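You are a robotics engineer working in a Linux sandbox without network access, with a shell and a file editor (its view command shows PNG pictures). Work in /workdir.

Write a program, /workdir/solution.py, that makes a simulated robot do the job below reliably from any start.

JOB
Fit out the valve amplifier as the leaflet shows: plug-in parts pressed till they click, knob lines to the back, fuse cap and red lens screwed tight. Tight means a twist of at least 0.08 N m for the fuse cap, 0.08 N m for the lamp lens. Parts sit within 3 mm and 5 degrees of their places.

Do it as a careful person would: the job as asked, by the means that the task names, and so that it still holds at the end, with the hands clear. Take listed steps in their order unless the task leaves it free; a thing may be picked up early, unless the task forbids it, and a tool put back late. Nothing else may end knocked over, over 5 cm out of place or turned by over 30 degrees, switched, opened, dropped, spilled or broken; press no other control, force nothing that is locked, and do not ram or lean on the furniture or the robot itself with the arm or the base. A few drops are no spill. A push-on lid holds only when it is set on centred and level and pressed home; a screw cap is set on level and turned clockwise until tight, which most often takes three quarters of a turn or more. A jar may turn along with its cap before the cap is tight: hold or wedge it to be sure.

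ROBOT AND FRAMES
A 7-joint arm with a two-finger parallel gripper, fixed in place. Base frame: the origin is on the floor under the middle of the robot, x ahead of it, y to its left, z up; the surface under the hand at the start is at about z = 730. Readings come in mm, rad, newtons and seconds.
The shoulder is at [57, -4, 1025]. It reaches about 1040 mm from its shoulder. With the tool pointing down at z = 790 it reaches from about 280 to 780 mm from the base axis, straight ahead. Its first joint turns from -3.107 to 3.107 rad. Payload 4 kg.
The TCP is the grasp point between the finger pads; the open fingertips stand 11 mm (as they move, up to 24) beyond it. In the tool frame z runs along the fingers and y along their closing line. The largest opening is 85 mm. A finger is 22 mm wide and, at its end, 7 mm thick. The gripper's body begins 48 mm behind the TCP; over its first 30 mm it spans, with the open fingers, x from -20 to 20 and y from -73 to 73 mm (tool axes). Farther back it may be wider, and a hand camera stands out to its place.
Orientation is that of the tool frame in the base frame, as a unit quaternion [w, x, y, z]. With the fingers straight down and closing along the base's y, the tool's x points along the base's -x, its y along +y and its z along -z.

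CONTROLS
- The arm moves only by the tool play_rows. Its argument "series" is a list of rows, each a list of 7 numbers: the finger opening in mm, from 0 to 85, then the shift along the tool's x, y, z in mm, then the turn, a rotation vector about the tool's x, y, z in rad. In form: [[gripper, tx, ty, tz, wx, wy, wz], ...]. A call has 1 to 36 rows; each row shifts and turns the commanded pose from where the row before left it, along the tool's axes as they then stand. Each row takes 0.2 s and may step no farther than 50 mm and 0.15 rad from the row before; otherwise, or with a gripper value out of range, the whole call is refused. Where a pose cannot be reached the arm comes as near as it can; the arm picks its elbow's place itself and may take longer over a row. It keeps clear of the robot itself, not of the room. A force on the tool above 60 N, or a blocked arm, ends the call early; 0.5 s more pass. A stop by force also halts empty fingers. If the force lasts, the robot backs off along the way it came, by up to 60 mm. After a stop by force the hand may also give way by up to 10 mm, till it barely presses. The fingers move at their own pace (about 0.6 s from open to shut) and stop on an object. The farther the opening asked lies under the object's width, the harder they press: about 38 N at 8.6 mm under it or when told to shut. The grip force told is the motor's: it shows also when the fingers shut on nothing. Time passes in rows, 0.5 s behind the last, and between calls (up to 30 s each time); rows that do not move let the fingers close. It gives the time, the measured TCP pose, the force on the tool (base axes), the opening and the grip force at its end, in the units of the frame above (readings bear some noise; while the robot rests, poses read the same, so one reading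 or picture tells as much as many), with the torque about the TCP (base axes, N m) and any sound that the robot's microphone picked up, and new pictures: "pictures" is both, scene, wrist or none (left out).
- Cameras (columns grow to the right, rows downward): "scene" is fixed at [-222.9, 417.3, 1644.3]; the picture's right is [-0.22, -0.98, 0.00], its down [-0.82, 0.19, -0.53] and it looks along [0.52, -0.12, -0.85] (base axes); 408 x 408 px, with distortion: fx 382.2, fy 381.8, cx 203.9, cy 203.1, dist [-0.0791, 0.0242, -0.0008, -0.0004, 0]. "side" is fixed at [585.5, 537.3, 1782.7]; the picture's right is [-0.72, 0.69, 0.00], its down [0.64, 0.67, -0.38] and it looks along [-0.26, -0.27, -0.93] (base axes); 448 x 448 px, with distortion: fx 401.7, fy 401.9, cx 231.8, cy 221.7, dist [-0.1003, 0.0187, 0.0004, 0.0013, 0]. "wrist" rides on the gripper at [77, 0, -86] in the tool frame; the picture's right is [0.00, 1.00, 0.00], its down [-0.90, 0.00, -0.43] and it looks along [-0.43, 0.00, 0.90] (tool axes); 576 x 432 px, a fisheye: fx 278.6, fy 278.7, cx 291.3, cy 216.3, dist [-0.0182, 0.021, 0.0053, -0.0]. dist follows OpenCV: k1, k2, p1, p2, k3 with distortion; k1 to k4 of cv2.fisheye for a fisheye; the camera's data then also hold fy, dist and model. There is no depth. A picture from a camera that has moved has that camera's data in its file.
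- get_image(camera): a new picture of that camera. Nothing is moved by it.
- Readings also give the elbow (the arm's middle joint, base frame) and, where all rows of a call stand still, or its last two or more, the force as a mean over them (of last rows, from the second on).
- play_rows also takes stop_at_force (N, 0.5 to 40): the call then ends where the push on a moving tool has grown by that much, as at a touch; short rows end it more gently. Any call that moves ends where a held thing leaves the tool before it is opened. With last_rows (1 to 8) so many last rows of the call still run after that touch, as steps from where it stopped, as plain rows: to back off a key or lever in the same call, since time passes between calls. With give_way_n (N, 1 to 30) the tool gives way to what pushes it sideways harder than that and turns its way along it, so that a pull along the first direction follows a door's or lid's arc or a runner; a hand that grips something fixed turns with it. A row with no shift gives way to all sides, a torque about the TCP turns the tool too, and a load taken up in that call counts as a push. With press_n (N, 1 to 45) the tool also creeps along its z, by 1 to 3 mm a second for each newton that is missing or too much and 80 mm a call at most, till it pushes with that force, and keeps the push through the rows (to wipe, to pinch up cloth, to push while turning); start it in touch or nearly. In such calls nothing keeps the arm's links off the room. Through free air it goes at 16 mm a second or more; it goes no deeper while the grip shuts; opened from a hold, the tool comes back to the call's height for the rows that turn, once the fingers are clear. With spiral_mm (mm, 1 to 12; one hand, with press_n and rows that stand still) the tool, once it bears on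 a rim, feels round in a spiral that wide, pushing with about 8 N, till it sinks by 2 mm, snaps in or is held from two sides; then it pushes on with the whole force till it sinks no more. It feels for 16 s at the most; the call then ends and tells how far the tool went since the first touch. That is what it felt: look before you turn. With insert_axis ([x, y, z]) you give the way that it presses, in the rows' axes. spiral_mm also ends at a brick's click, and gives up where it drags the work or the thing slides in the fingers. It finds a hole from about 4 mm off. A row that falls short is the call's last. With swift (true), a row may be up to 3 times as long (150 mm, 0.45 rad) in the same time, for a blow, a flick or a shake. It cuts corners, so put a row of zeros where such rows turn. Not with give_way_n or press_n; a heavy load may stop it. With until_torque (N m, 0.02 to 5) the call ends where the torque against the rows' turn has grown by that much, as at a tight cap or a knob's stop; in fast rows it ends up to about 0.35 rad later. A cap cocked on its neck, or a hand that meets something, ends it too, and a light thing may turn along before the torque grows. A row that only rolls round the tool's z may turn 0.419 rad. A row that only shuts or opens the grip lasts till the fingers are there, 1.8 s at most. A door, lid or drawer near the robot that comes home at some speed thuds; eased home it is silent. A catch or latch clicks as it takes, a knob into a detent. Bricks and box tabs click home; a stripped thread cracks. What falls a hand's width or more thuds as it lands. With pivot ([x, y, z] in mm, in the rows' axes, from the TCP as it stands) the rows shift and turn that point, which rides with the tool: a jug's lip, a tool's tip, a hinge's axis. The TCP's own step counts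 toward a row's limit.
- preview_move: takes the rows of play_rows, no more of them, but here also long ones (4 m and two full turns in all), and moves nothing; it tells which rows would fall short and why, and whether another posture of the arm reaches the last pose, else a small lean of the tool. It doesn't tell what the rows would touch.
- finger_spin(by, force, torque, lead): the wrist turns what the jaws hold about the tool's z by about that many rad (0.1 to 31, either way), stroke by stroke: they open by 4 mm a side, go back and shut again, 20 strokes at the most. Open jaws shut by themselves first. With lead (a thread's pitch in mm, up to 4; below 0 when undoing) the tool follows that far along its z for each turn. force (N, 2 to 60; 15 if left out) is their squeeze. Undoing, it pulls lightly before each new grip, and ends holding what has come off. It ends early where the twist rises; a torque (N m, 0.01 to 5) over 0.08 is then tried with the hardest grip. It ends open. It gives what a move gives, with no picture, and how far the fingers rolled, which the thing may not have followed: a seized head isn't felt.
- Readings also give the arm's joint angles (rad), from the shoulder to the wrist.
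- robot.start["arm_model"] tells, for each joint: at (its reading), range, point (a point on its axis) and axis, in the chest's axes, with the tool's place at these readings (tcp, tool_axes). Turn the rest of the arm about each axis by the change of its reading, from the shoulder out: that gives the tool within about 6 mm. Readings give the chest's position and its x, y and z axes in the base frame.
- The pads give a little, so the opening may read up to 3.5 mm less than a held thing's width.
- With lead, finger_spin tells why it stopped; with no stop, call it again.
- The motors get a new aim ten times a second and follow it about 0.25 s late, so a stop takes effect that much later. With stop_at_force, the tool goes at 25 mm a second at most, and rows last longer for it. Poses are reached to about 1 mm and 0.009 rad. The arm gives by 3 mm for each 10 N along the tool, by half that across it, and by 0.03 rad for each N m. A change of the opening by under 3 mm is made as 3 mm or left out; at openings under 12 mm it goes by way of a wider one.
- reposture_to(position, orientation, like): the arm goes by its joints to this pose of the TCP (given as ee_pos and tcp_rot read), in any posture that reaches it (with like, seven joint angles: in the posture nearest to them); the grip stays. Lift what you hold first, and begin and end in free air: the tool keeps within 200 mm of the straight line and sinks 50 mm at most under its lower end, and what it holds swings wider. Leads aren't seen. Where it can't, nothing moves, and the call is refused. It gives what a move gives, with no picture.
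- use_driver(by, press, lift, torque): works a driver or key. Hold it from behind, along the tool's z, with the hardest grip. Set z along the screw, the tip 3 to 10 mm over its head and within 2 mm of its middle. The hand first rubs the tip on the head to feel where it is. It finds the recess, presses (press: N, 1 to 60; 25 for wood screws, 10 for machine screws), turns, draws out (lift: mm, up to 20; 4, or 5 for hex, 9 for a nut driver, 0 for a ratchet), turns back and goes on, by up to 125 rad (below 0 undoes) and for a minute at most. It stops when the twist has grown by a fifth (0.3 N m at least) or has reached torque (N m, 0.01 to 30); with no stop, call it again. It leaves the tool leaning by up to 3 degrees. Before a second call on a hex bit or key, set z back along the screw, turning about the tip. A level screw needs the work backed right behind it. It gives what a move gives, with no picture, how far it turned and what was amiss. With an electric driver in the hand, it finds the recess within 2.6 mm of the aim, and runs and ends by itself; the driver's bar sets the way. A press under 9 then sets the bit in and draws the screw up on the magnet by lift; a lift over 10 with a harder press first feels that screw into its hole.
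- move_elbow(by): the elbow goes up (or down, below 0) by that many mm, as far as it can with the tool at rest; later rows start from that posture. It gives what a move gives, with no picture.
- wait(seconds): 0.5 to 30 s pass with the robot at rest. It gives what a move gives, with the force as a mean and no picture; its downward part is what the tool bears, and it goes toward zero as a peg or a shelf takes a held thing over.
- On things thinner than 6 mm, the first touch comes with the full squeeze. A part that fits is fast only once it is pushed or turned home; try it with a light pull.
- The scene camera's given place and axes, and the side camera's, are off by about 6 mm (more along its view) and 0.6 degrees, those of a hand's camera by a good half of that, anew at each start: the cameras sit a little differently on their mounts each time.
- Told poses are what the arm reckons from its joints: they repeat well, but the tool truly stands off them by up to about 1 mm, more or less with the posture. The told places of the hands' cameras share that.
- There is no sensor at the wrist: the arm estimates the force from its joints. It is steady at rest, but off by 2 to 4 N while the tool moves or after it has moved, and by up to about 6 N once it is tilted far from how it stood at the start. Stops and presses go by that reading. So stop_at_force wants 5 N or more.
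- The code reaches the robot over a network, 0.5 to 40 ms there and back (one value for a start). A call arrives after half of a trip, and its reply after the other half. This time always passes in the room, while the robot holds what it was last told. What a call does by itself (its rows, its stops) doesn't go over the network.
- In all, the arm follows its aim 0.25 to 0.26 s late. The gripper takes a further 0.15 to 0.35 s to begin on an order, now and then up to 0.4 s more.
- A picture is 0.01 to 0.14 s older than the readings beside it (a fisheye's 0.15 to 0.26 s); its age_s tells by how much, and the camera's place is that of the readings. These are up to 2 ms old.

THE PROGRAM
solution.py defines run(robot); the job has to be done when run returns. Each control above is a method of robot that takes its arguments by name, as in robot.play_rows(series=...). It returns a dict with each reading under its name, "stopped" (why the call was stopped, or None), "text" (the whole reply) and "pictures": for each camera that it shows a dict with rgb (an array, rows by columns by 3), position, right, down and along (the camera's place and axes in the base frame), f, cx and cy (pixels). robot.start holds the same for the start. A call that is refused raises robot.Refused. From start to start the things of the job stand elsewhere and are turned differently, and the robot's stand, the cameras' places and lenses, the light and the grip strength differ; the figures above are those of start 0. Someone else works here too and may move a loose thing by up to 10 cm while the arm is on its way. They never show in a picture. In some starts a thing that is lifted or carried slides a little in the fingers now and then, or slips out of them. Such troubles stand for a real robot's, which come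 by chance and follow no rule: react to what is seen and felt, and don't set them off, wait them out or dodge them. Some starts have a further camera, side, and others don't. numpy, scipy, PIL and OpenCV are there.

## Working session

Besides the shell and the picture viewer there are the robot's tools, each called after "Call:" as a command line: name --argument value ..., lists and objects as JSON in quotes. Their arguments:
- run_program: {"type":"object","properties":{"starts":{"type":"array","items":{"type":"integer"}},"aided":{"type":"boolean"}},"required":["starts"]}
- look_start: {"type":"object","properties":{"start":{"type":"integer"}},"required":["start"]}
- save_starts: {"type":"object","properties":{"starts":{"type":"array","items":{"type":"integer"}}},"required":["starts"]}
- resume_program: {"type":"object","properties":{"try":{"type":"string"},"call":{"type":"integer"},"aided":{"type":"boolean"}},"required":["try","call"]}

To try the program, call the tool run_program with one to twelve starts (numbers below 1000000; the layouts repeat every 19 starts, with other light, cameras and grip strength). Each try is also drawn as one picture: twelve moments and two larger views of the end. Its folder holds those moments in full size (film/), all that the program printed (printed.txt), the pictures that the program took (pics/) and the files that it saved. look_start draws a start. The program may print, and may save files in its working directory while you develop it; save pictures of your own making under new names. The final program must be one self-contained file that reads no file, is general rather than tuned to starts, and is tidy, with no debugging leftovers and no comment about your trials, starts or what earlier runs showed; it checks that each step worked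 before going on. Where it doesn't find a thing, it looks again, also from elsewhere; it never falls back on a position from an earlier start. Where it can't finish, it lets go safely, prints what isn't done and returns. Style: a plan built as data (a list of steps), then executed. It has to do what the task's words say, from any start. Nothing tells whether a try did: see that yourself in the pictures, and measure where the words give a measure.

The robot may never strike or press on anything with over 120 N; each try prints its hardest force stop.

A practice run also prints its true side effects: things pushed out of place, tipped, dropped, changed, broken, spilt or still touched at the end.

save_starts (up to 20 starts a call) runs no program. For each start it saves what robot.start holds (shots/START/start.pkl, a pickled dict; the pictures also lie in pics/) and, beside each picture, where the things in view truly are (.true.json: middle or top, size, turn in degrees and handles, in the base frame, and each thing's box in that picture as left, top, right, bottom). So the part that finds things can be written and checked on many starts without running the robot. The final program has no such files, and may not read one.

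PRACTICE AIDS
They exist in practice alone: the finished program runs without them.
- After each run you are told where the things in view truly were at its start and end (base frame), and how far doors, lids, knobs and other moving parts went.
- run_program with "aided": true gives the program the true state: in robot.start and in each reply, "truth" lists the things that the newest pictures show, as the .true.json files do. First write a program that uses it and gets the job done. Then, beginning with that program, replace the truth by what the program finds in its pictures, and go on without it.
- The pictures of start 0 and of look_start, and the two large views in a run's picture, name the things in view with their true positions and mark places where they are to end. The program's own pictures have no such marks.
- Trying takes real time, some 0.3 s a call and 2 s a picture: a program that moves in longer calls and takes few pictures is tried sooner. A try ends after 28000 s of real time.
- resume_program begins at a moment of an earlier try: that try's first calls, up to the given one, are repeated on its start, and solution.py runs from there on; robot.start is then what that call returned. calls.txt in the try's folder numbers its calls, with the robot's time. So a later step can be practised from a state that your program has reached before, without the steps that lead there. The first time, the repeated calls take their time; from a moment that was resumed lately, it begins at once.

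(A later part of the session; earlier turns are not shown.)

```bash
cd /workdir && sed -n '30,36p' runs/016_start8/calls.txt | cut -c1-250; grep -c . runs/016_start8/calls.txt; grep -n -B1 "TROUBLE in.*refused" runs/016_start8/log.txt runs/016_start3/log.txt | cut -c1-130 | grep -v "^--" | head -24; grep -A62 "^== pilot lamp" runs/016_start3/log.txt | tail -22 | cut -c1-220;  grep -A60 "^== fuse real" runs/016_start3/log.txt | grep -v repo | cut -c1-220 | sed -n '12,42p'
```

```text
30 76.6 s reposture_to
31 76.6 s get_image
32 78.4 s reposture_to
33 78.4 s get_image
34 81.6 s reposture_to
35 81.6 s get_image
36 85.9 s reposture_to
2547
runs/016_start8/log.txt-59-    153 repo n0  [240.1  39.8 897.6] F [ 1.7 -0.4 -2.2] gap 34.4  
runs/016_start8/log.txt:60:  TROUBLE in set_in reposture_to was refused: it found no way there; nothing moved
runs/016_start8/log.txt-137-    304 repo n0  [221.6  28.1 896.9] F [ 1.4  0.6 -1.9] gap 34.8  
runs/016_start8/log.txt:138:  TROUBLE in set_in reposture_to was refused: it found no way there; nothing moved
runs/016_start8/log.txt-617-    1241 repo n0  [-204.2  -21.   880.7] F [ 1.8  1.7 -1.6] gap 20.8  
runs/016_start8/log.txt:618:  TROUBLE in set_in reposture_to was refused: it found no way there; nothing moved
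runs/016_start8/log.txt-969-    2092 repo n0  [ 61.9   9.7 996.7] F [ 2.3  1.4 -2.5] gap 28.3  
runs/016_start8/log.txt:970:  TROUBLE in set_in reposture_to was refused: it found no way there; nothing moved
runs/016_start8/log.txt-1098-    2375 repo n0  [-144.8  -31.8  912.5] F [-0.5  0.6 -1.2] gap 28.1  
runs/016_start8/log.txt:1099:  TROUBLE in set_in reposture_to was refused: it found no way there; nothing moved
runs/016_start8/log.txt-1185-  MOVE (30, 1) cost 4.0 open 29 29 held at [-2.8  0.  26.7] to pilot lamp [132. -68. 807.] az 0 tilt 
runs/016_start8/log.txt:1186:  TROUBLE in take reposture_to was refused: it found no way there; nothing moved
runs/016_start8/log.txt-1190-  MOVE (30, 1) cost 4.0 open 29 29 held at [-2.8  0.  26.7] to pilot lamp [132. -68. 807.] az 0 tilt 
runs/016_start8/log.txt:1191:  TROUBLE in take reposture_to was refused: it found no way there; nothing moved
runs/016_start8/log.txt-1195-  MOVE (30, 1) cost 4.0 open 29 29 held at [-2.8  0.  26.7] to pilot lamp [132. -68. 807.] az 0 tilt 
runs/016_start8/log.txt:1196:  TROUBLE in take reposture_to was refused: it found no way there; nothing moved
runs/016_start8/log.txt-1200-  MOVE (30, 1) cost 4.0 open 29 29 held at [-2.8  0.  26.7] to pilot lamp [132. -68. 807.] az 0 tilt 
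runs/016_start8/log.txt:1201:  TROUBLE in take reposture_to was refused: it found no way there; nothing moved
runs/016_start8/log.txt-1205-  MOVE (30, 1) cost 4.0 open 29 29 held at [-2.8  0.  26.7] to pilot lamp [132. -68. 807.] az 0 tilt 
runs/016_start8/log.txt:1206:  TROUBLE in take reposture_to was refused: it found no way there; nothing moved
runs/016_start8/log.txt-1210-  MOVE (30, 1) cost 4.0 open 29 29 held at [-2.8  0.  26.7] to pilot lamp [132. -68. 807.] az 0 tilt 
runs/016_start8/log.txt:1211:  TROUBLE in take reposture_to was refused: it found no way there; nothing moved
runs/016_start8/log.txt-1215-  MOVE (30, 1) cost 4.0 open 29 29 held at [-2.8  0.  26.7] to pilot lamp [132. -68. 807.] az 0 tilt 
runs/016_start8/log.txt:1216:  TROUBLE in take reposture_to was refused: it found no way there; nothing moved
    1059 play n1  [-107.7 -165.6  771. ] F [0.3 0.3 0.1] gap 10.1  
    1060 play n3  [-107.3 -165.8  794.6] F [-0.9  0.  -3.4] gap 10.1  
  HOLD true-believed (tool) [ 1.1 -0.3  0.7] tilt 95 / 92.5
    1061 repo n0  [ -96.2 -160.5  832.2] F [ 0.3 -1.4 -2. ] gap 10.1  
    1066 repo n0  [   3.3 -128.7  853.6] F [ 0.6 -0.8 -0.5] gap 10.1  
    1070 repo n0  [102.7 -93.1 876.6] F [ 1.9 -1.5 -0.6] gap 10.1  
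    1071 repo n0  [116.8 -83.9 845.3] F [ 1.3 -0.8  0.6] gap 10.1  
  HOLD true-believed (tool) [0.7 0.2 1.6] tilt 4 / 0.2
    1073 play n3 stop_at_force=10 [116.1 -82.7 833.5] F [ 1.8 -0.9  1.5] gap 10.1  
    1073 play n1 stop_at_force=10 [116.9 -83.3 833.6] F [ 1.7 -1.1  0.9] gap 10.1  
    1079 play n10 press_n=14 [113.8 -90.4 819.2] F [2.8 0.  1.1] gap 0.0 stopped in row 10: the held thing left the tool; the commanded pose is now the measured one 
      TEXT stopped in row 10: the held thing left the tool; the commanded pose is now the measured one
    1080 play n1  [113.8 -90.1 819.2] F [ 2.3 -0.3  0.9] gap 28.8  
    1081 play n3  [113.4 -89.9 843.4] F [ 2.7 -2.1 -0.6] gap 28.8  
  SEATED pilot lamp (array([ 2.3, -0.1,  2.4]), 0, -81.0)
== fuse real 550 cpu 114
    1082 play n1  [113.8 -90.  843.5] F [ 2.6 -2.2 -0.6] gap 85.2  
    1084 repo n0  [ 76.9 -98.9 845.7] F [ 2.3 -1.2 -0.5] gap 85.2  
    1089 repo n0  [ -96.3 -138.1  837.5] F [ 0.5 -2.2 -0.8] gap 85.2  
    1093 repo n0  [-270.1 -176.5  829.4] F [ 0.5  0.  -1.1] gap 85.2  
    1093 repo n0  [-270.1 -175.8  826.8] F [ 0.7 -1.1 -0.9] gap 85.2  
    1097 repo n0  [-263.  -258.9  791.3] F [-1.  -0.6 -1.5] gap 85.2  
  HOLD true-believed (tool) [ 1.  -0.5 -0.5] tilt 1 / 0.1
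    1130 play n1  [138.2 -11.6 868.5] F [ 0.2 -0.7  1.4] gap 6.5  
    1131 play n2 stop_at_force=10 [137.7 -12.2 862.3] F [ 0.4 -0.7  0.4] gap 6.5  
    1142 play n10 press_n=14 [138.4 -13.1 839. ] F [-0.7 -0.9 -0.1] gap 6.5 stopped in row 10: it sank and bears again, or is held from two sides; the commanded pose is now the measured one 
      TEXT stopped in row 10: it sank and bears again, or is held from two sides; the commanded pose is now the measured one
    1144 play n1  [139.1 -12.2 838.9] F [-0.5 -0.8  0. ] gap 24.0  
    1145 play n4  [138.9 -12.8 874.8] F [-0.8 -0.7 -0.8] gap 24.0  
  SEATED fuse (array([1.9, 0.5, 0.4]), 0, -43.0)
== lamp lens real 580 cpu 120
    1146 play n1  [138.9 -12.7 874.8] F [-0.6 -0.8 -0.4] gap 84.7  
  INSPECT lamp lens [ 340.3 -136.1  757. ] az 0 tilt 0.0 sc 1.25 | true (array([ 0.5, -1.2,  0.4]), 0)
  MOVE (0, 1) cost 2.5 open 41 35 held at [ 0.   0.  11.2] to lamp lens [132. -68. 813.] az 0 tilt 0.0 sc 0.00 hand az -180
    1169 play n1  [ 340.6 -136.5  803.8] F [ 0.9 -2.8 -0.9] gap 41.3  
    1170 play n2  [ 339.8 -136.   782.4] F [-0.3 -1.3 -0.3] gap 41.3  
    1171 play n4 stop_at_force=10 [ 340.3 -136.2  768.1] F [-0.4 -1.5  1.3] gap 41.3  
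    1172 play n1  [ 340.3 -136.2  768.1] F [-0.2 -2.   0.7] gap 22.8  
    1173 play n3  [ 340.1 -136.1  792.2] F [-0.2 -1.1 -2.2] gap 22.8  
  HOLD true-believed (tool) [ 1.4  0.4 -1.4] tilt 0 / 0.1
  HOLD true-believed (tool) [-0.1 -0.3 -1.9] tilt 0 / 0.1
    1181 play n3 stop_at_force=10 [133.  -68.  849.3] F [-0.4 -1.3  1. ] gap 22.8  
    1182 play n1 stop_at_force=10 [131.8 -68.5 849.6] F [ 0.5 -0.9 -1.2] gap 22.8  
    1184 play n9 stop_at_force=6 [131.8 -67.9 829.2] F [-0.8 -2.2  1.6] gap 22.8 stopped in row 9: the force on the tool changed by as much as was asked; the commanded pose now lies on the row's line, as far along as the
  TROUBLE in set_in the cap does not go on
    1186 play n1  [131.8 -68.  829.1] F [-0.2 -1.7  0.4] gap 30.7  
    1187 play n6  [131.8 -67.5 889.5] F [-0.9 -1.9 -2.5] gap 30.7  
    1189 play n1  [131.8 -67.5 889.1] F [-0.8 -2.1 -3.1] gap 85.2  
```

```bash
cd /workdir && grep -E "^==|MOVE|HOLD|SEATED|TROUBLE|limit|heard" runs/016_start8/log.txt | grep -v TEXT | cut -c1-165 | sed 's/array//g' | sed -n '12,62p'
```

```text
  MOVE (72, -1) cost 4.5 open 53 53 held at [-8.9  0.  23.4] to capacitor [  0.   62.  820.5] az 0 tilt 0.0 sc 0.00 hand az -60
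  HOLD true-believed (tool) [ 1.1  1.  -0.4] tilt 90 / 89.8
  TROUBLE in set_in reposture_to was refused: it found no way there; nothing moved
    305 play n1  [221.4  28.8 897.3] F [ 1.4  1.  -1. ] gap 42.8  heard: thud
  MOVE (144, 1) cost 2.7 open 53 53 held at [ 4.9  0.  16.3] to capacitor [-260.   -50.   772.5] az -6 tilt 90.0 sc 0.00 hand az 174
  HOLD true-believed (tool) [ 1.3  0.9 -0.5] tilt 180 / 179.3
    428 play n1  [ -57.4  -37.3 1069.7] F [ 2.7  1.3 -1.3] gap 42.8  heard: thud
  MOVE (30, 1) cost 4.0 open 53 53 held at [-9.   0.  19.8] to capacitor [  0.   62.  820.5] az 0 tilt 0.0 sc 0.00 hand az 15
  HOLD true-believed (tool) [ 5.9 -0.6 -0.1] tilt 78 / 89.8
  HOLD true-believed (tool) [ 4.5 -0.6 -0.7] tilt 12 / 0.0
  TROUBLE in set_in the part does not go in
  MOVE (55, 1) cost 3.4 open 53 53 held at [ 7.8  0.  19.9] to capacitor [  0.   62.  820.5] az 0 tilt 0.0 sc 0.00 hand az -45
  HOLD true-believed (tool) [ 6.   0.2 -8.3] tilt 57 / 90.0
  HOLD true-believed (tool) [ 4.4  0.6 -8. ] tilt 33 / 0.2
  TROUBLE in set_in the part does not go in
  TROUBLE in fit too many tries failed
== rectifier valve real 557 cpu 224
  MOVE (0, 1) cost 3.9 open 61 61 held at [ 0.   0.  22.3] to rectifier valve [ 56.   62.  849.5] az 0 tilt 0.0 sc 0.00 hand az -180
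  HOLD true-believed (tool) [-0.7  0.  -0.5] tilt 1 / 0.4
  HOLD true-believed (tool) [ 0.3 -0.5 -0.4] tilt 0 / 0.3
    973 play n10 press_n=25 [ 56.7  63.1 870.5] F [-0.8  0.8 -1.1] gap 42.8 stopped in row 10: it sank and bears again, or is held from two sides; the commanded pose
  SEATED rectifier valve (([ 0.5,  1.1, -0.3]), 1, -45.0)
== power valve 1 real 576 cpu 227
  MOVE (42, 1) cost 3.6 open 51 51 held at [-14.1   0.   -0.9] to power valve [ 32.   2. 841.] az 0 tilt 0.0 sc 0.00 hand az -30
  HOLD true-believed (tool) [-0.8 -0.6 -0.9] tilt 91 / 91.7
  HOLD true-believed (tool) [-2.4  0.7  1. ] tilt 1 / 0.2
    1022 play n10 press_n=25 [ 43.   -4.1 829.6] F [-1.4  2.5 -0.1] gap 32.4 stopped in row 10: it sank and bears again, or is held from two sides; the commanded pos
  SEATED power valve 1 (([ 0.3, -1. ,  0.2]), 1, -88.0)
== power valve 2 real 596 cpu 229
  MOVE (42, 1) cost 3.6 open 51 51 held at [-14.1   0.   -0.9] to power valve [ 88.   2. 841.] az 0 tilt 0.0 sc 0.00 hand az -45
  HOLD true-believed (tool) [-1.7  0.8 -1. ] tilt 92 / 92.1
  HOLD true-believed (tool) [-3.1  1.9 -0.5] tilt 3 / 0.1
    1071 play n10 press_n=25 [ 96.4  -7.  828.6] F [0.3 0.3 0.6] gap 32.9 stopped in row 10: it sank and bears again, or is held from two sides; the commanded pose i
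  SEATED power valve 2 (([-0.5, -1.1,  0.2]), 2, -13.0)
== small valve 1 real 616 cpu 231
  MOVE (36, 1) cost 3.5 open 39 39 held at [-7.3  0.  14.1] to small valve [-128.     2.   822.5] az 0 tilt 0.0 sc 0.00 hand az -165
  HOLD true-believed (tool) [ 1.3 -1.1 -0.2] tilt 90 / 89.9
  HOLD true-believed (tool) [ 2.3  1.3 -0.1] tilt 0 / 0.1
    1128 play n10 press_n=18 [-140.3   -2.   831. ] F [ 2.6  1.2 -0.2] gap 20.8 stopped in row 10: it sank and bears again, or is held from two sides; the commanded 
  SEATED small valve 1 (([-0.2, -0. ,  0.7]), 1, 135.0)
== small valve 2 real 639 cpu 233
  MOVE (81, -1) cost 5.7 open 29 39 held at [-19.5   0.   25.6] to small valve [-78.    2.  822.5] az 0 tilt 0.0 sc 0.00 hand az -60
  HOLD true-believed (tool) [0.6 0.6 0.4] tilt 90 / 90.0
  HOLD true-believed (tool) [ 2.1 -0.5  1.2] tilt 1 / 0.2
    1198 play n10 press_n=18 [-66.3 -18.1 843.1] F [ 2.5  1.6 -0.1] gap 20.8 stopped in row 10: it sank and bears again, or is held from two sides; the commanded pos
  SEATED small valve 2 (([0. , 0.6, 0.7]), 0, -42.0)
== small valve 3 real 672 cpu 240
  MOVE (36, 1) cost 3.6 open 33 33 held at [-5.2  0.  17.6] to small valve [-28.    2.  822.5] az 0 tilt 0.0 sc 0.00 hand az -90
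  HOLD true-believed (tool) [-1.1 -1.1 -0. ] tilt 89 / 90.0
  TROUBLE in set_in reposture_to was refused: it found no way there; nothing moved
    1332 repo n0  [ 106.3 -291.9  876.5] F [ 1.6  1.5 -1.6] gap 85.2  heard: pop
```

View /workdir/runs/016_start8/film.png

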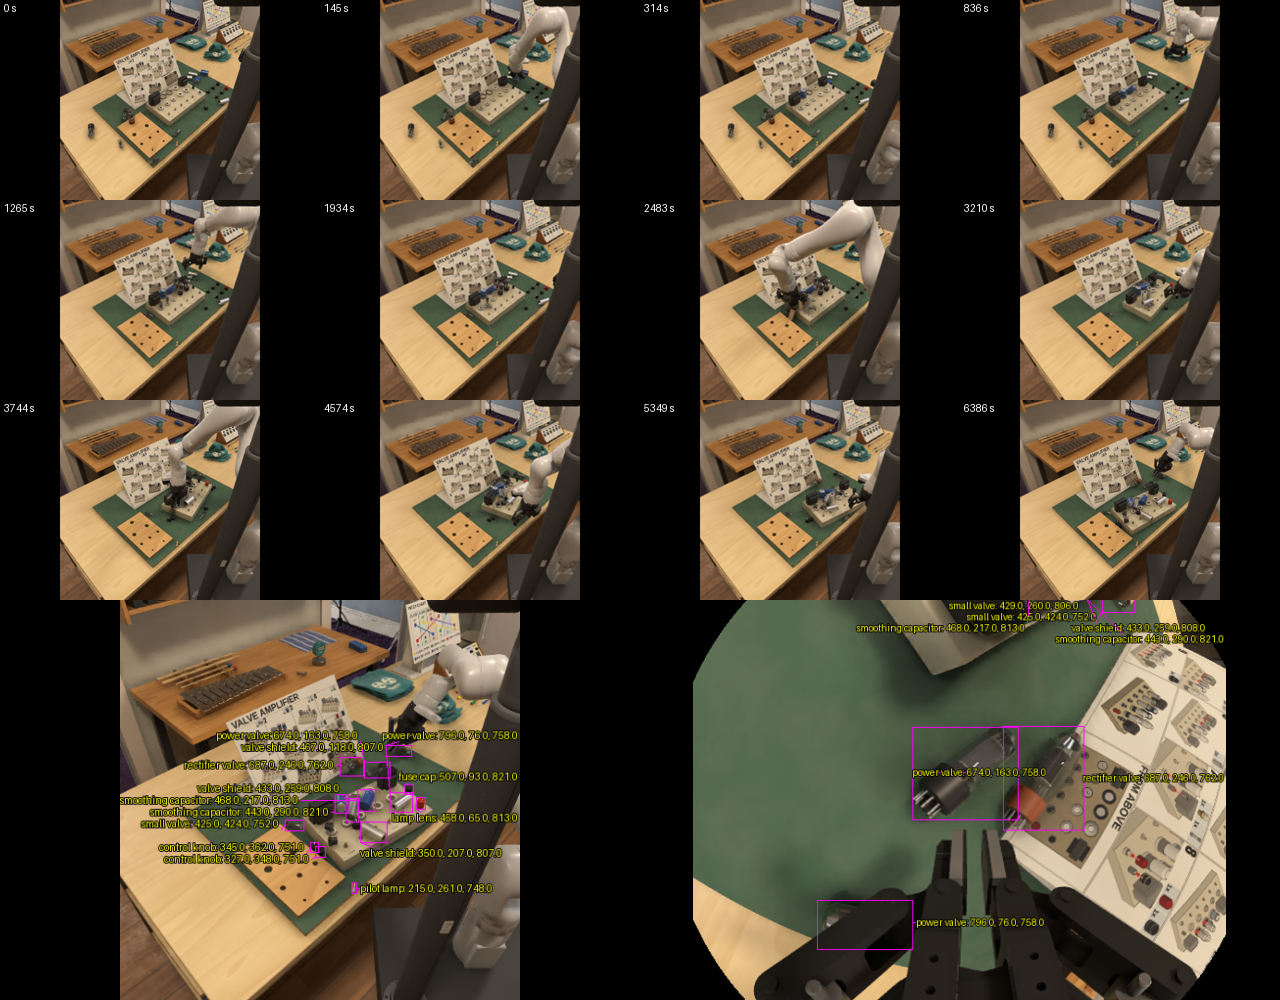

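```bash
cd /workdir && wc -l src/* dev/* && cat src/00_model.py src/10_parts.py src/15_seats.py
```

```text
   140 src/00_model.py
    73 src/10_parts.py
    30 src/15_seats.py
   319 src/20_arm.py
   191 src/30_camera.py
    48 src/35_look.py
   444 src/40_find.py
   252 src/50_plan.py
    74 src/60_bench.py
   143 src/70_fit.py
    25 dev/avg.py
    52 dev/base.py
     2 dev/build.sh
    34 dev/camlib.py
    16 dev/crops.py
    23 dev/e1.py
    12 dev/e2.py
    29 dev/e3.py
    53 dev/e4.py
    48 dev/e5.py
    12 dev/e6.py
    52 dev/fit0.py
    22 dev/gmm.py
     2 dev/he4.pkl
    30 dev/k4.py
    84 dev/kin.py
    23 dev/label.py
    46 dev/learn.py
    38 dev/lib.py
    68 dev/logger.py
    18 dev/show.py
    22 dev/survey_run.py
    25 dev/tfind.py
    22 dev/tplan.py
    10 dev/truth.py
  2482 total
"""Fits out the valve amplifier: finds the kit and its loose parts with the cameras, then sets each part
in its place in the leaflet's order, checking every step.

Lengths are in mm. Unless said otherwise, places are in the kit's frame: the origin is under the middle
of the chassis, x runs to its right, y to its back and z up from the floor."""
import collections
import contextlib
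import functools
import heapq
import itertools
import math
from dataclasses import dataclass, field, replace

import cv2
import numpy as np
from scipy.optimize import least_squares, minimize
from scipy.spatial import cKDTree
from scipy.spatial.transform import Rotation

UP = np.array([0.0, 0.0, 1.0])

# ---------------------------------------------------------------- the kit

TABLE_TOP, MAT_TOP, RACK_TOP, CHASSIS_TOP = 730.0, 742.0, 755.0, 793.0
BLOCKS = {  # x from, to, y from, to, z from, to
    'table': (-620, 1500, -222, 580, 690, TABLE_TOP),
    'mat': (-380, 380, -200, 333, TABLE_TOP, MAT_TOP),
    'rack': (-360, -210, -165, 95, MAT_TOP, RACK_TOP),
    'chassis': (-160, 160, -95, 95, MAT_TOP, CHASSIS_TOP),
    'left core': (-153, -87, 50, 74, CHASSIS_TOP, 849),
    'left bells': (-147, -93, 40, 84, CHASSIS_TOP, 845),
    'right core': (95, 149, 50, 74, CHASSIS_TOP, 843),
    'right bells': (101, 143, 41, 83, CHASSIS_TOP, 839),
    'leaflet foot': (-208, 208, 138, 333, MAT_TOP, 745),
}
BLOCK_LO, BLOCK_HI = (np.array(list(BLOCKS.values()), float)[:, i::2] for i in (0, 1))
LEAFLET_FOOT, LEAFLET_NORMAL, LEAFLET_HALF, LEAFLET_TOP = np.array([0, 138, 743.0]), np.array([0, -0.872, 0.489]), 208, 1007
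OTHER_THINGS = ((590, 1500, -222, 900, 730, 800), (-620, 1500, 420, 1200, 730, 900))


@dataclass(frozen=True)
class Socket:
    """A round fixture on the chassis: its middle, the height of its rim, its outer and inner radius."""
    x: float
    y: float
    rim: float
    outer: float
    inner: float = 0.0


CLAMPS = [Socket(x, 62, 805, 21, 18.3) for x in (-52, 0)]
RECTIFIER_SOCKET = Socket(56, 62, 804.6, 16.9, 10.3)
POWER_SOCKETS = [Socket(x, 2, 804.6, 16.9, 10.3) for x in (32, 88)]
SMALL_SOCKETS = [Socket(x, 2, 802, 11.9, 7.0) for x in (-128, -78, -28)]
SHAFTS = [Socket(x, -60, 808, 3) for x in (-128, -78, -28, 22, 72)]
LAMP_HOLDER = Socket(132, -68, 803.5, 7.7, 5.2)
FUSE_HOLDER = Socket(138, -12, 813, 6.7, 3.7)
WHITE_SOCKETS = SMALL_SOCKETS + POWER_SOCKETS + [RECTIFIER_SOCKET]
SOCKETS = CLAMPS + WHITE_SOCKETS + SHAFTS + [LAMP_HOLDER, FUSE_HOLDER]
RACK_HOLES = [(-230, -80, 7.2), (-285, -80, 7.2), (-340, -80, 7.2), (-245, -10, 10.7), (-330, -10, 10.7),
              (-288, 63, 10.7), (-250, -143, 5.15), (-325, -143, 3.7)]


# ---------------------------------------------------------------- geometry

def unit(v):
    v = np.asarray(v, float)
    return v / (np.linalg.norm(v, axis=-1, keepdims=True) + 1e-12)


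def turn(vector):
    """The rotation matrix of a rotation vector."""
    return Rotation.from_rotvec(vector).as_matrix()


def heading(azimuth, tilt=math.pi / 2):
    """The unit vector at this azimuth that is tilted so far from straight up."""
    return np.array([math.cos(azimuth) * math.sin(tilt), math.sin(azimuth) * math.sin(tilt), math.cos(tilt)])


def angle_between(a, b):
    return math.acos(np.clip(unit(a) @ unit(b), -1, 1))


def wrap(angle):
    return (angle + math.pi) % (2 * math.pi) - math.pi


def across(axis):
    """Two unit vectors at right angles to the axis; the first is the one that points upward most."""
    hint = UP if abs(axis[2]) < 0.999 else np.array([1.0, 0.0, 0.0])
    first = unit(hint - axis * (hint @ axis))
    return first, np.cross(axis, first)


@dataclass(frozen=True)
class Pose:
    """A frame: its origin p and its axes, the columns of R."""
    p: np.ndarray
    R: np.ndarray

    def __matmul__(self, other):
        return Pose(self.p + self.R @ other.p, self.R @ other.R)

    def inverse(self):
        return Pose(-self.R.T @ self.p, self.R.T)

    def apply(self, points):
        return np.asarray(points, float) @ self.R.T + self.p

    def shifted(self, by):
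        return Pose(self.p + by, self.R)

    def raised(self, by):
        return self.shifted(UP * by)


def floor_height(points):
    """The height of the highest fixed surface under each point."""
    xy = np.asarray(points, float)[..., None, :2]
    over = np.all((xy >= BLOCK_LO[:, :2]) & (xy <= BLOCK_HI[:, :2]), axis=-1)
    return np.where(over, BLOCK_HI[:, 2], 0.0).max(axis=-1)


def first_surface(origin, points):
    """For the rays from the origin through the points: how far along they first meet the fixed kit (1 is at the
    point), and the number of the block that they meet (that of the blocks' count for the leaflet, -1 for none)."""
    d = np.asarray(points, float) - origin
    d = np.where(np.abs(d) < 1e-9, 1e-9, d)
    reach, which = np.full(d.shape[:-1], np.inf), np.full(d.shape[:-1], -1)
    for i, (lo, hi) in enumerate(zip(BLOCK_LO, BLOCK_HI)):
        a, b = (lo - origin) / d, (hi - origin) / d
        enter, leave = np.minimum(a, b).max(axis=-1), np.maximum(a, b).min(axis=-1)
        hit = (enter <= leave) & (enter > 0) & (enter < reach)
        reach, which = np.where(hit, enter, reach), np.where(hit, i, which)
    t = ((LEAFLET_FOOT - origin) @ LEAFLET_NORMAL) / (d @ LEAFLET_NORMAL + 1e-9)
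    x, z = origin[0] + t * d[..., 0], origin[2] + t * d[..., 2]
    hit = (t > 0) & (t < reach) & (np.abs(x) < LEAFLET_HALF) & (z > MAT_TOP) & (z < LEAFLET_TOP)
    return np.where(hit, t, reach), np.where(hit, len(BLOCKS), which)


# ---------------------------------------------------------------- the parts

@dataclass(frozen=True, eq=False)
class Kind:
    """A kind of part. All are round; heights h count along the axis from the bottom end."""
    name: str
    length: float
    rest: tuple     # when it lies: the axis' angle from straight up in degrees, and the height of its middle
    drums: tuple    # (from h, to h, radius): cylinders that enclose it
    grips: tuple    # (from h, to h, radius): where the pads may hold it
    skin: tuple     # (material, h, r, h, r, ...): lines that, spun about the axis, give its look

    @property
    def stands(self):
        """Whether it stands safely on its bottom."""
        return self.drums[0][2] > self.length / 5


CAPACITOR = Kind('capacitor', 55, (90, 17.5), ((0, 55, 17.5),), ((0, 55, 17.5),), (
    ('blue', 0, 0, 0, 17.5, 46.2, 17.5), ('stripe', 46.2, 17.5, 48, 17.5), ('blue', 48, 17.5, 55, 17.5, 55, 15.5),
    ('metal', 55, 15.5, 55, 0)))
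RECTIFIER = Kind('rectifier valve', 110, (85, 20),
                 ((0, 11, 10), (11, 44, 16.7), (44, 54, 19), (54, 82, 21.5), (82, 98, 17.5), (98, 110, 12)),
                 ((11, 33, 16.5), (63, 71, 21.4)), (
    ('pins', 0, 0, 0, 9.5, 11, 9.5), ('brown', 11, 0, 11, 16.5, 33, 16.5, 33, 0), ('glass', 33, 13.5, 67, 21.3, 97, 13),
    ('stem', 33, 2.5, 47, 2.5), ('mica', 47.7, 0, 47.7, 10.5, 49.3, 10.5, 49.3, 8), ('plate', 49.3, 8, 82.5, 8),
    ('mica', 82.5, 8, 82.5, 10.5, 84, 10.5, 84, 0), ('getter', 97, 0, 97, 12.7, 110, 5.5, 110, 0)))
POWER_VALVE = Kind('power valve', 93, (92, 16), ((0, 11, 10), (11, 35, 16.5), (35, 86, 15), (86, 93, 12)),
                   ((11, 33, 16.5), (35, 83, 15)), (
    ('pins', 0, 0, 0, 9.5, 11, 9.5), ('black', 11, 0, 11, 16.3, 33, 16.3, 33, 0), ('glass', 33, 15, 83, 15),
    ('stem', 33, 2.5, 42.7, 2.5), ('mica', 42.7, 0, 42.7, 10, 44.3, 10, 44.3, 8), ('plate', 44.3, 8, 76.7, 8),
    ('mica', 76.7, 8, 76.7, 10, 78.3, 10, 78.3, 0), ('getter', 83, 0, 83, 14.3, 93, 7, 93, 0)))
SMALL_VALVE = Kind('small valve', 55, (90, 10.6), ((0, 7, 6.2), (7, 50, 10.8), (50, 57, 8)), ((7, 46, 10.7),), (
    ('pins', 0, 0, 0, 6.5, 7, 6.5), ('glass', 7, 0, 7, 10.7, 46.5, 10.7), ('stem', 7, 2, 17.8, 2),
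    ('mica', 17.8, 0, 17.8, 6.8, 19.3, 6.8, 19.3, 4.7), ('plate', 19.3, 4.7, 39.8, 4.7),
    ('mica', 39.8, 4.7, 39.8, 6.8, 41.3, 6.8, 41.3, 0), ('getter', 46.5, 0, 46.5, 9.8, 54.5, 4.7, 54.5, 0)))
SHIELD = Kind('valve shield', 64, (90, 14), ((0, 64, 14),), ((0, 64, 14),), (
    ('metal', 0, 13, 0, 14, 64, 14, 64, 7), ('hollow', 0, 12.6, 63, 12.6, 63, 0)))
LAMP = Kind('pilot lamp', 25, (95, 6), ((0, 9, 4.6), (9, 11, 6.3), (11, 25, 5.5)), ((11, 23, 5.5),), (
    ('brass', 0, 0, 0, 4.5, 9, 4.5, 9, 6.3, 11, 6.3, 11, 0), ('frosted', 11, 5.5, 21, 5.5, 24, 3.5, 25, 0)))
FUSE = Kind('fuse', 32, (90, 3.1), ((0, 32, 3.1),), ((0, 32, 3.1),), (
    ('metal', 0, 0, 0, 3.1, 6, 3.1), ('glass', 6, 2.9, 26, 2.9), ('metal', 26, 3.1, 32, 3.1, 32, 0)))
LENS = Kind('lamp lens', 30, (90, 11.5), ((0, 26, 11.5), (26, 30, 9)), ((0, 22, 11.5),), (
    ('red', 0, 8.5, 0, 11.5, 22, 11.5, 27, 8.5, 30, 3, 30, 0), ('dark red', 0, 8.3, 21, 8.3, 21, 0)))
FUSE_CAP = Kind('fuse cap', 22, (90, 11), ((0, 22, 11.1),), ((0, 22, 11),), (
    ('black', 0, 7.5, 0, 11, 22, 11, 22, 0), ('hollow', 0, 7.3, 19, 7.3, 19, 0)))
KNOB = Kind('control knob', 19, (100, 11.3), ((0, 3, 13), (3, 19, 10)), ((3, 19, 10),), (
    ('black', 0, 3.5, 0, 13, 3, 13, 3, 10, 19, 10, 19, 0), ('hollow', 0, 3.3, 12, 3.3, 12, 0)))


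@dataclass(frozen=True, eq=False)
class Part:
    """A part where it is thought to be: its middle, its axis from bottom to top, and how well it fits the pictures."""
    kind: Kind
    middle: np.ndarray
    axis: np.ndarray
    score: float = 0.0
    line: float = None  # the azimuth of an upright knob's line

    def at(self, h):
        return self.middle + (h - self.kind.length / 2) * self.axis

    def moved(self, pose):
        return replace(self, middle=pose.apply(self.middle), axis=pose.R @ self.axis)

    def balls(self):
        """Points all over its outside."""
        a, b = across(self.axis)
        ring = np.array([a * math.cos(t) + b * math.sin(t) for t in np.arange(12) * math.pi / 6])
        return balls([self.at(h) + r * ring for lo, hi, r in self.kind.drums
                      for h in np.linspace(lo, hi, 2 + int((hi - lo) / 8))], 0)



@dataclass(frozen=True, eq=False)
class Seat:
    """Where a part belongs: the height of its bottom when it is home and when it may first touch, and the push
    that it needs."""
    name: str
    kind: Kind
    socket: Socket
    home: float
    entry: float
    push: float

    @property
    def threaded(self):
        return self.kind in (LENS, FUSE_CAP)

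    @property
    def part(self):
        middle = np.array([self.socket.x, self.socket.y, self.home + self.kind.length / 2])
        return Part(self.kind, middle, UP, line=math.pi / 2 if self.kind is KNOB else None)


LEAFLET = (  # in its order: kind, sockets, home, entry, push
    (CAPACITOR, CLAMPS, 793, 805, 25), (RECTIFIER, [RECTIFIER_SOCKET], 794.5, 805, 25), (POWER_VALVE, POWER_SOCKETS, 794.5, 805, 25),
    (SMALL_VALVE, SMALL_SOCKETS, 795, 802, 18), (SHIELD, SMALL_SOCKETS, 794, 852, 18), (LAMP, [LAMP_HOLDER], 794.5, 803.5, 14),
    (FUSE, [FUSE_HOLDER], 793, 813, 14), (LENS, [LAMP_HOLDER], 798, 820, 6), (FUSE_CAP, [FUSE_HOLDER], 807, 826, 6),
    (KNOB, SHAFTS, 795.5, 808, 18))
SEATS = [Seat(f'{kind.name} {i + 1}' if len(sockets) > 1 else kind.name, kind, socket, *rest)
         for kind, sockets, *rest in LEAFLET for i, socket in enumerate(sockets)]
```

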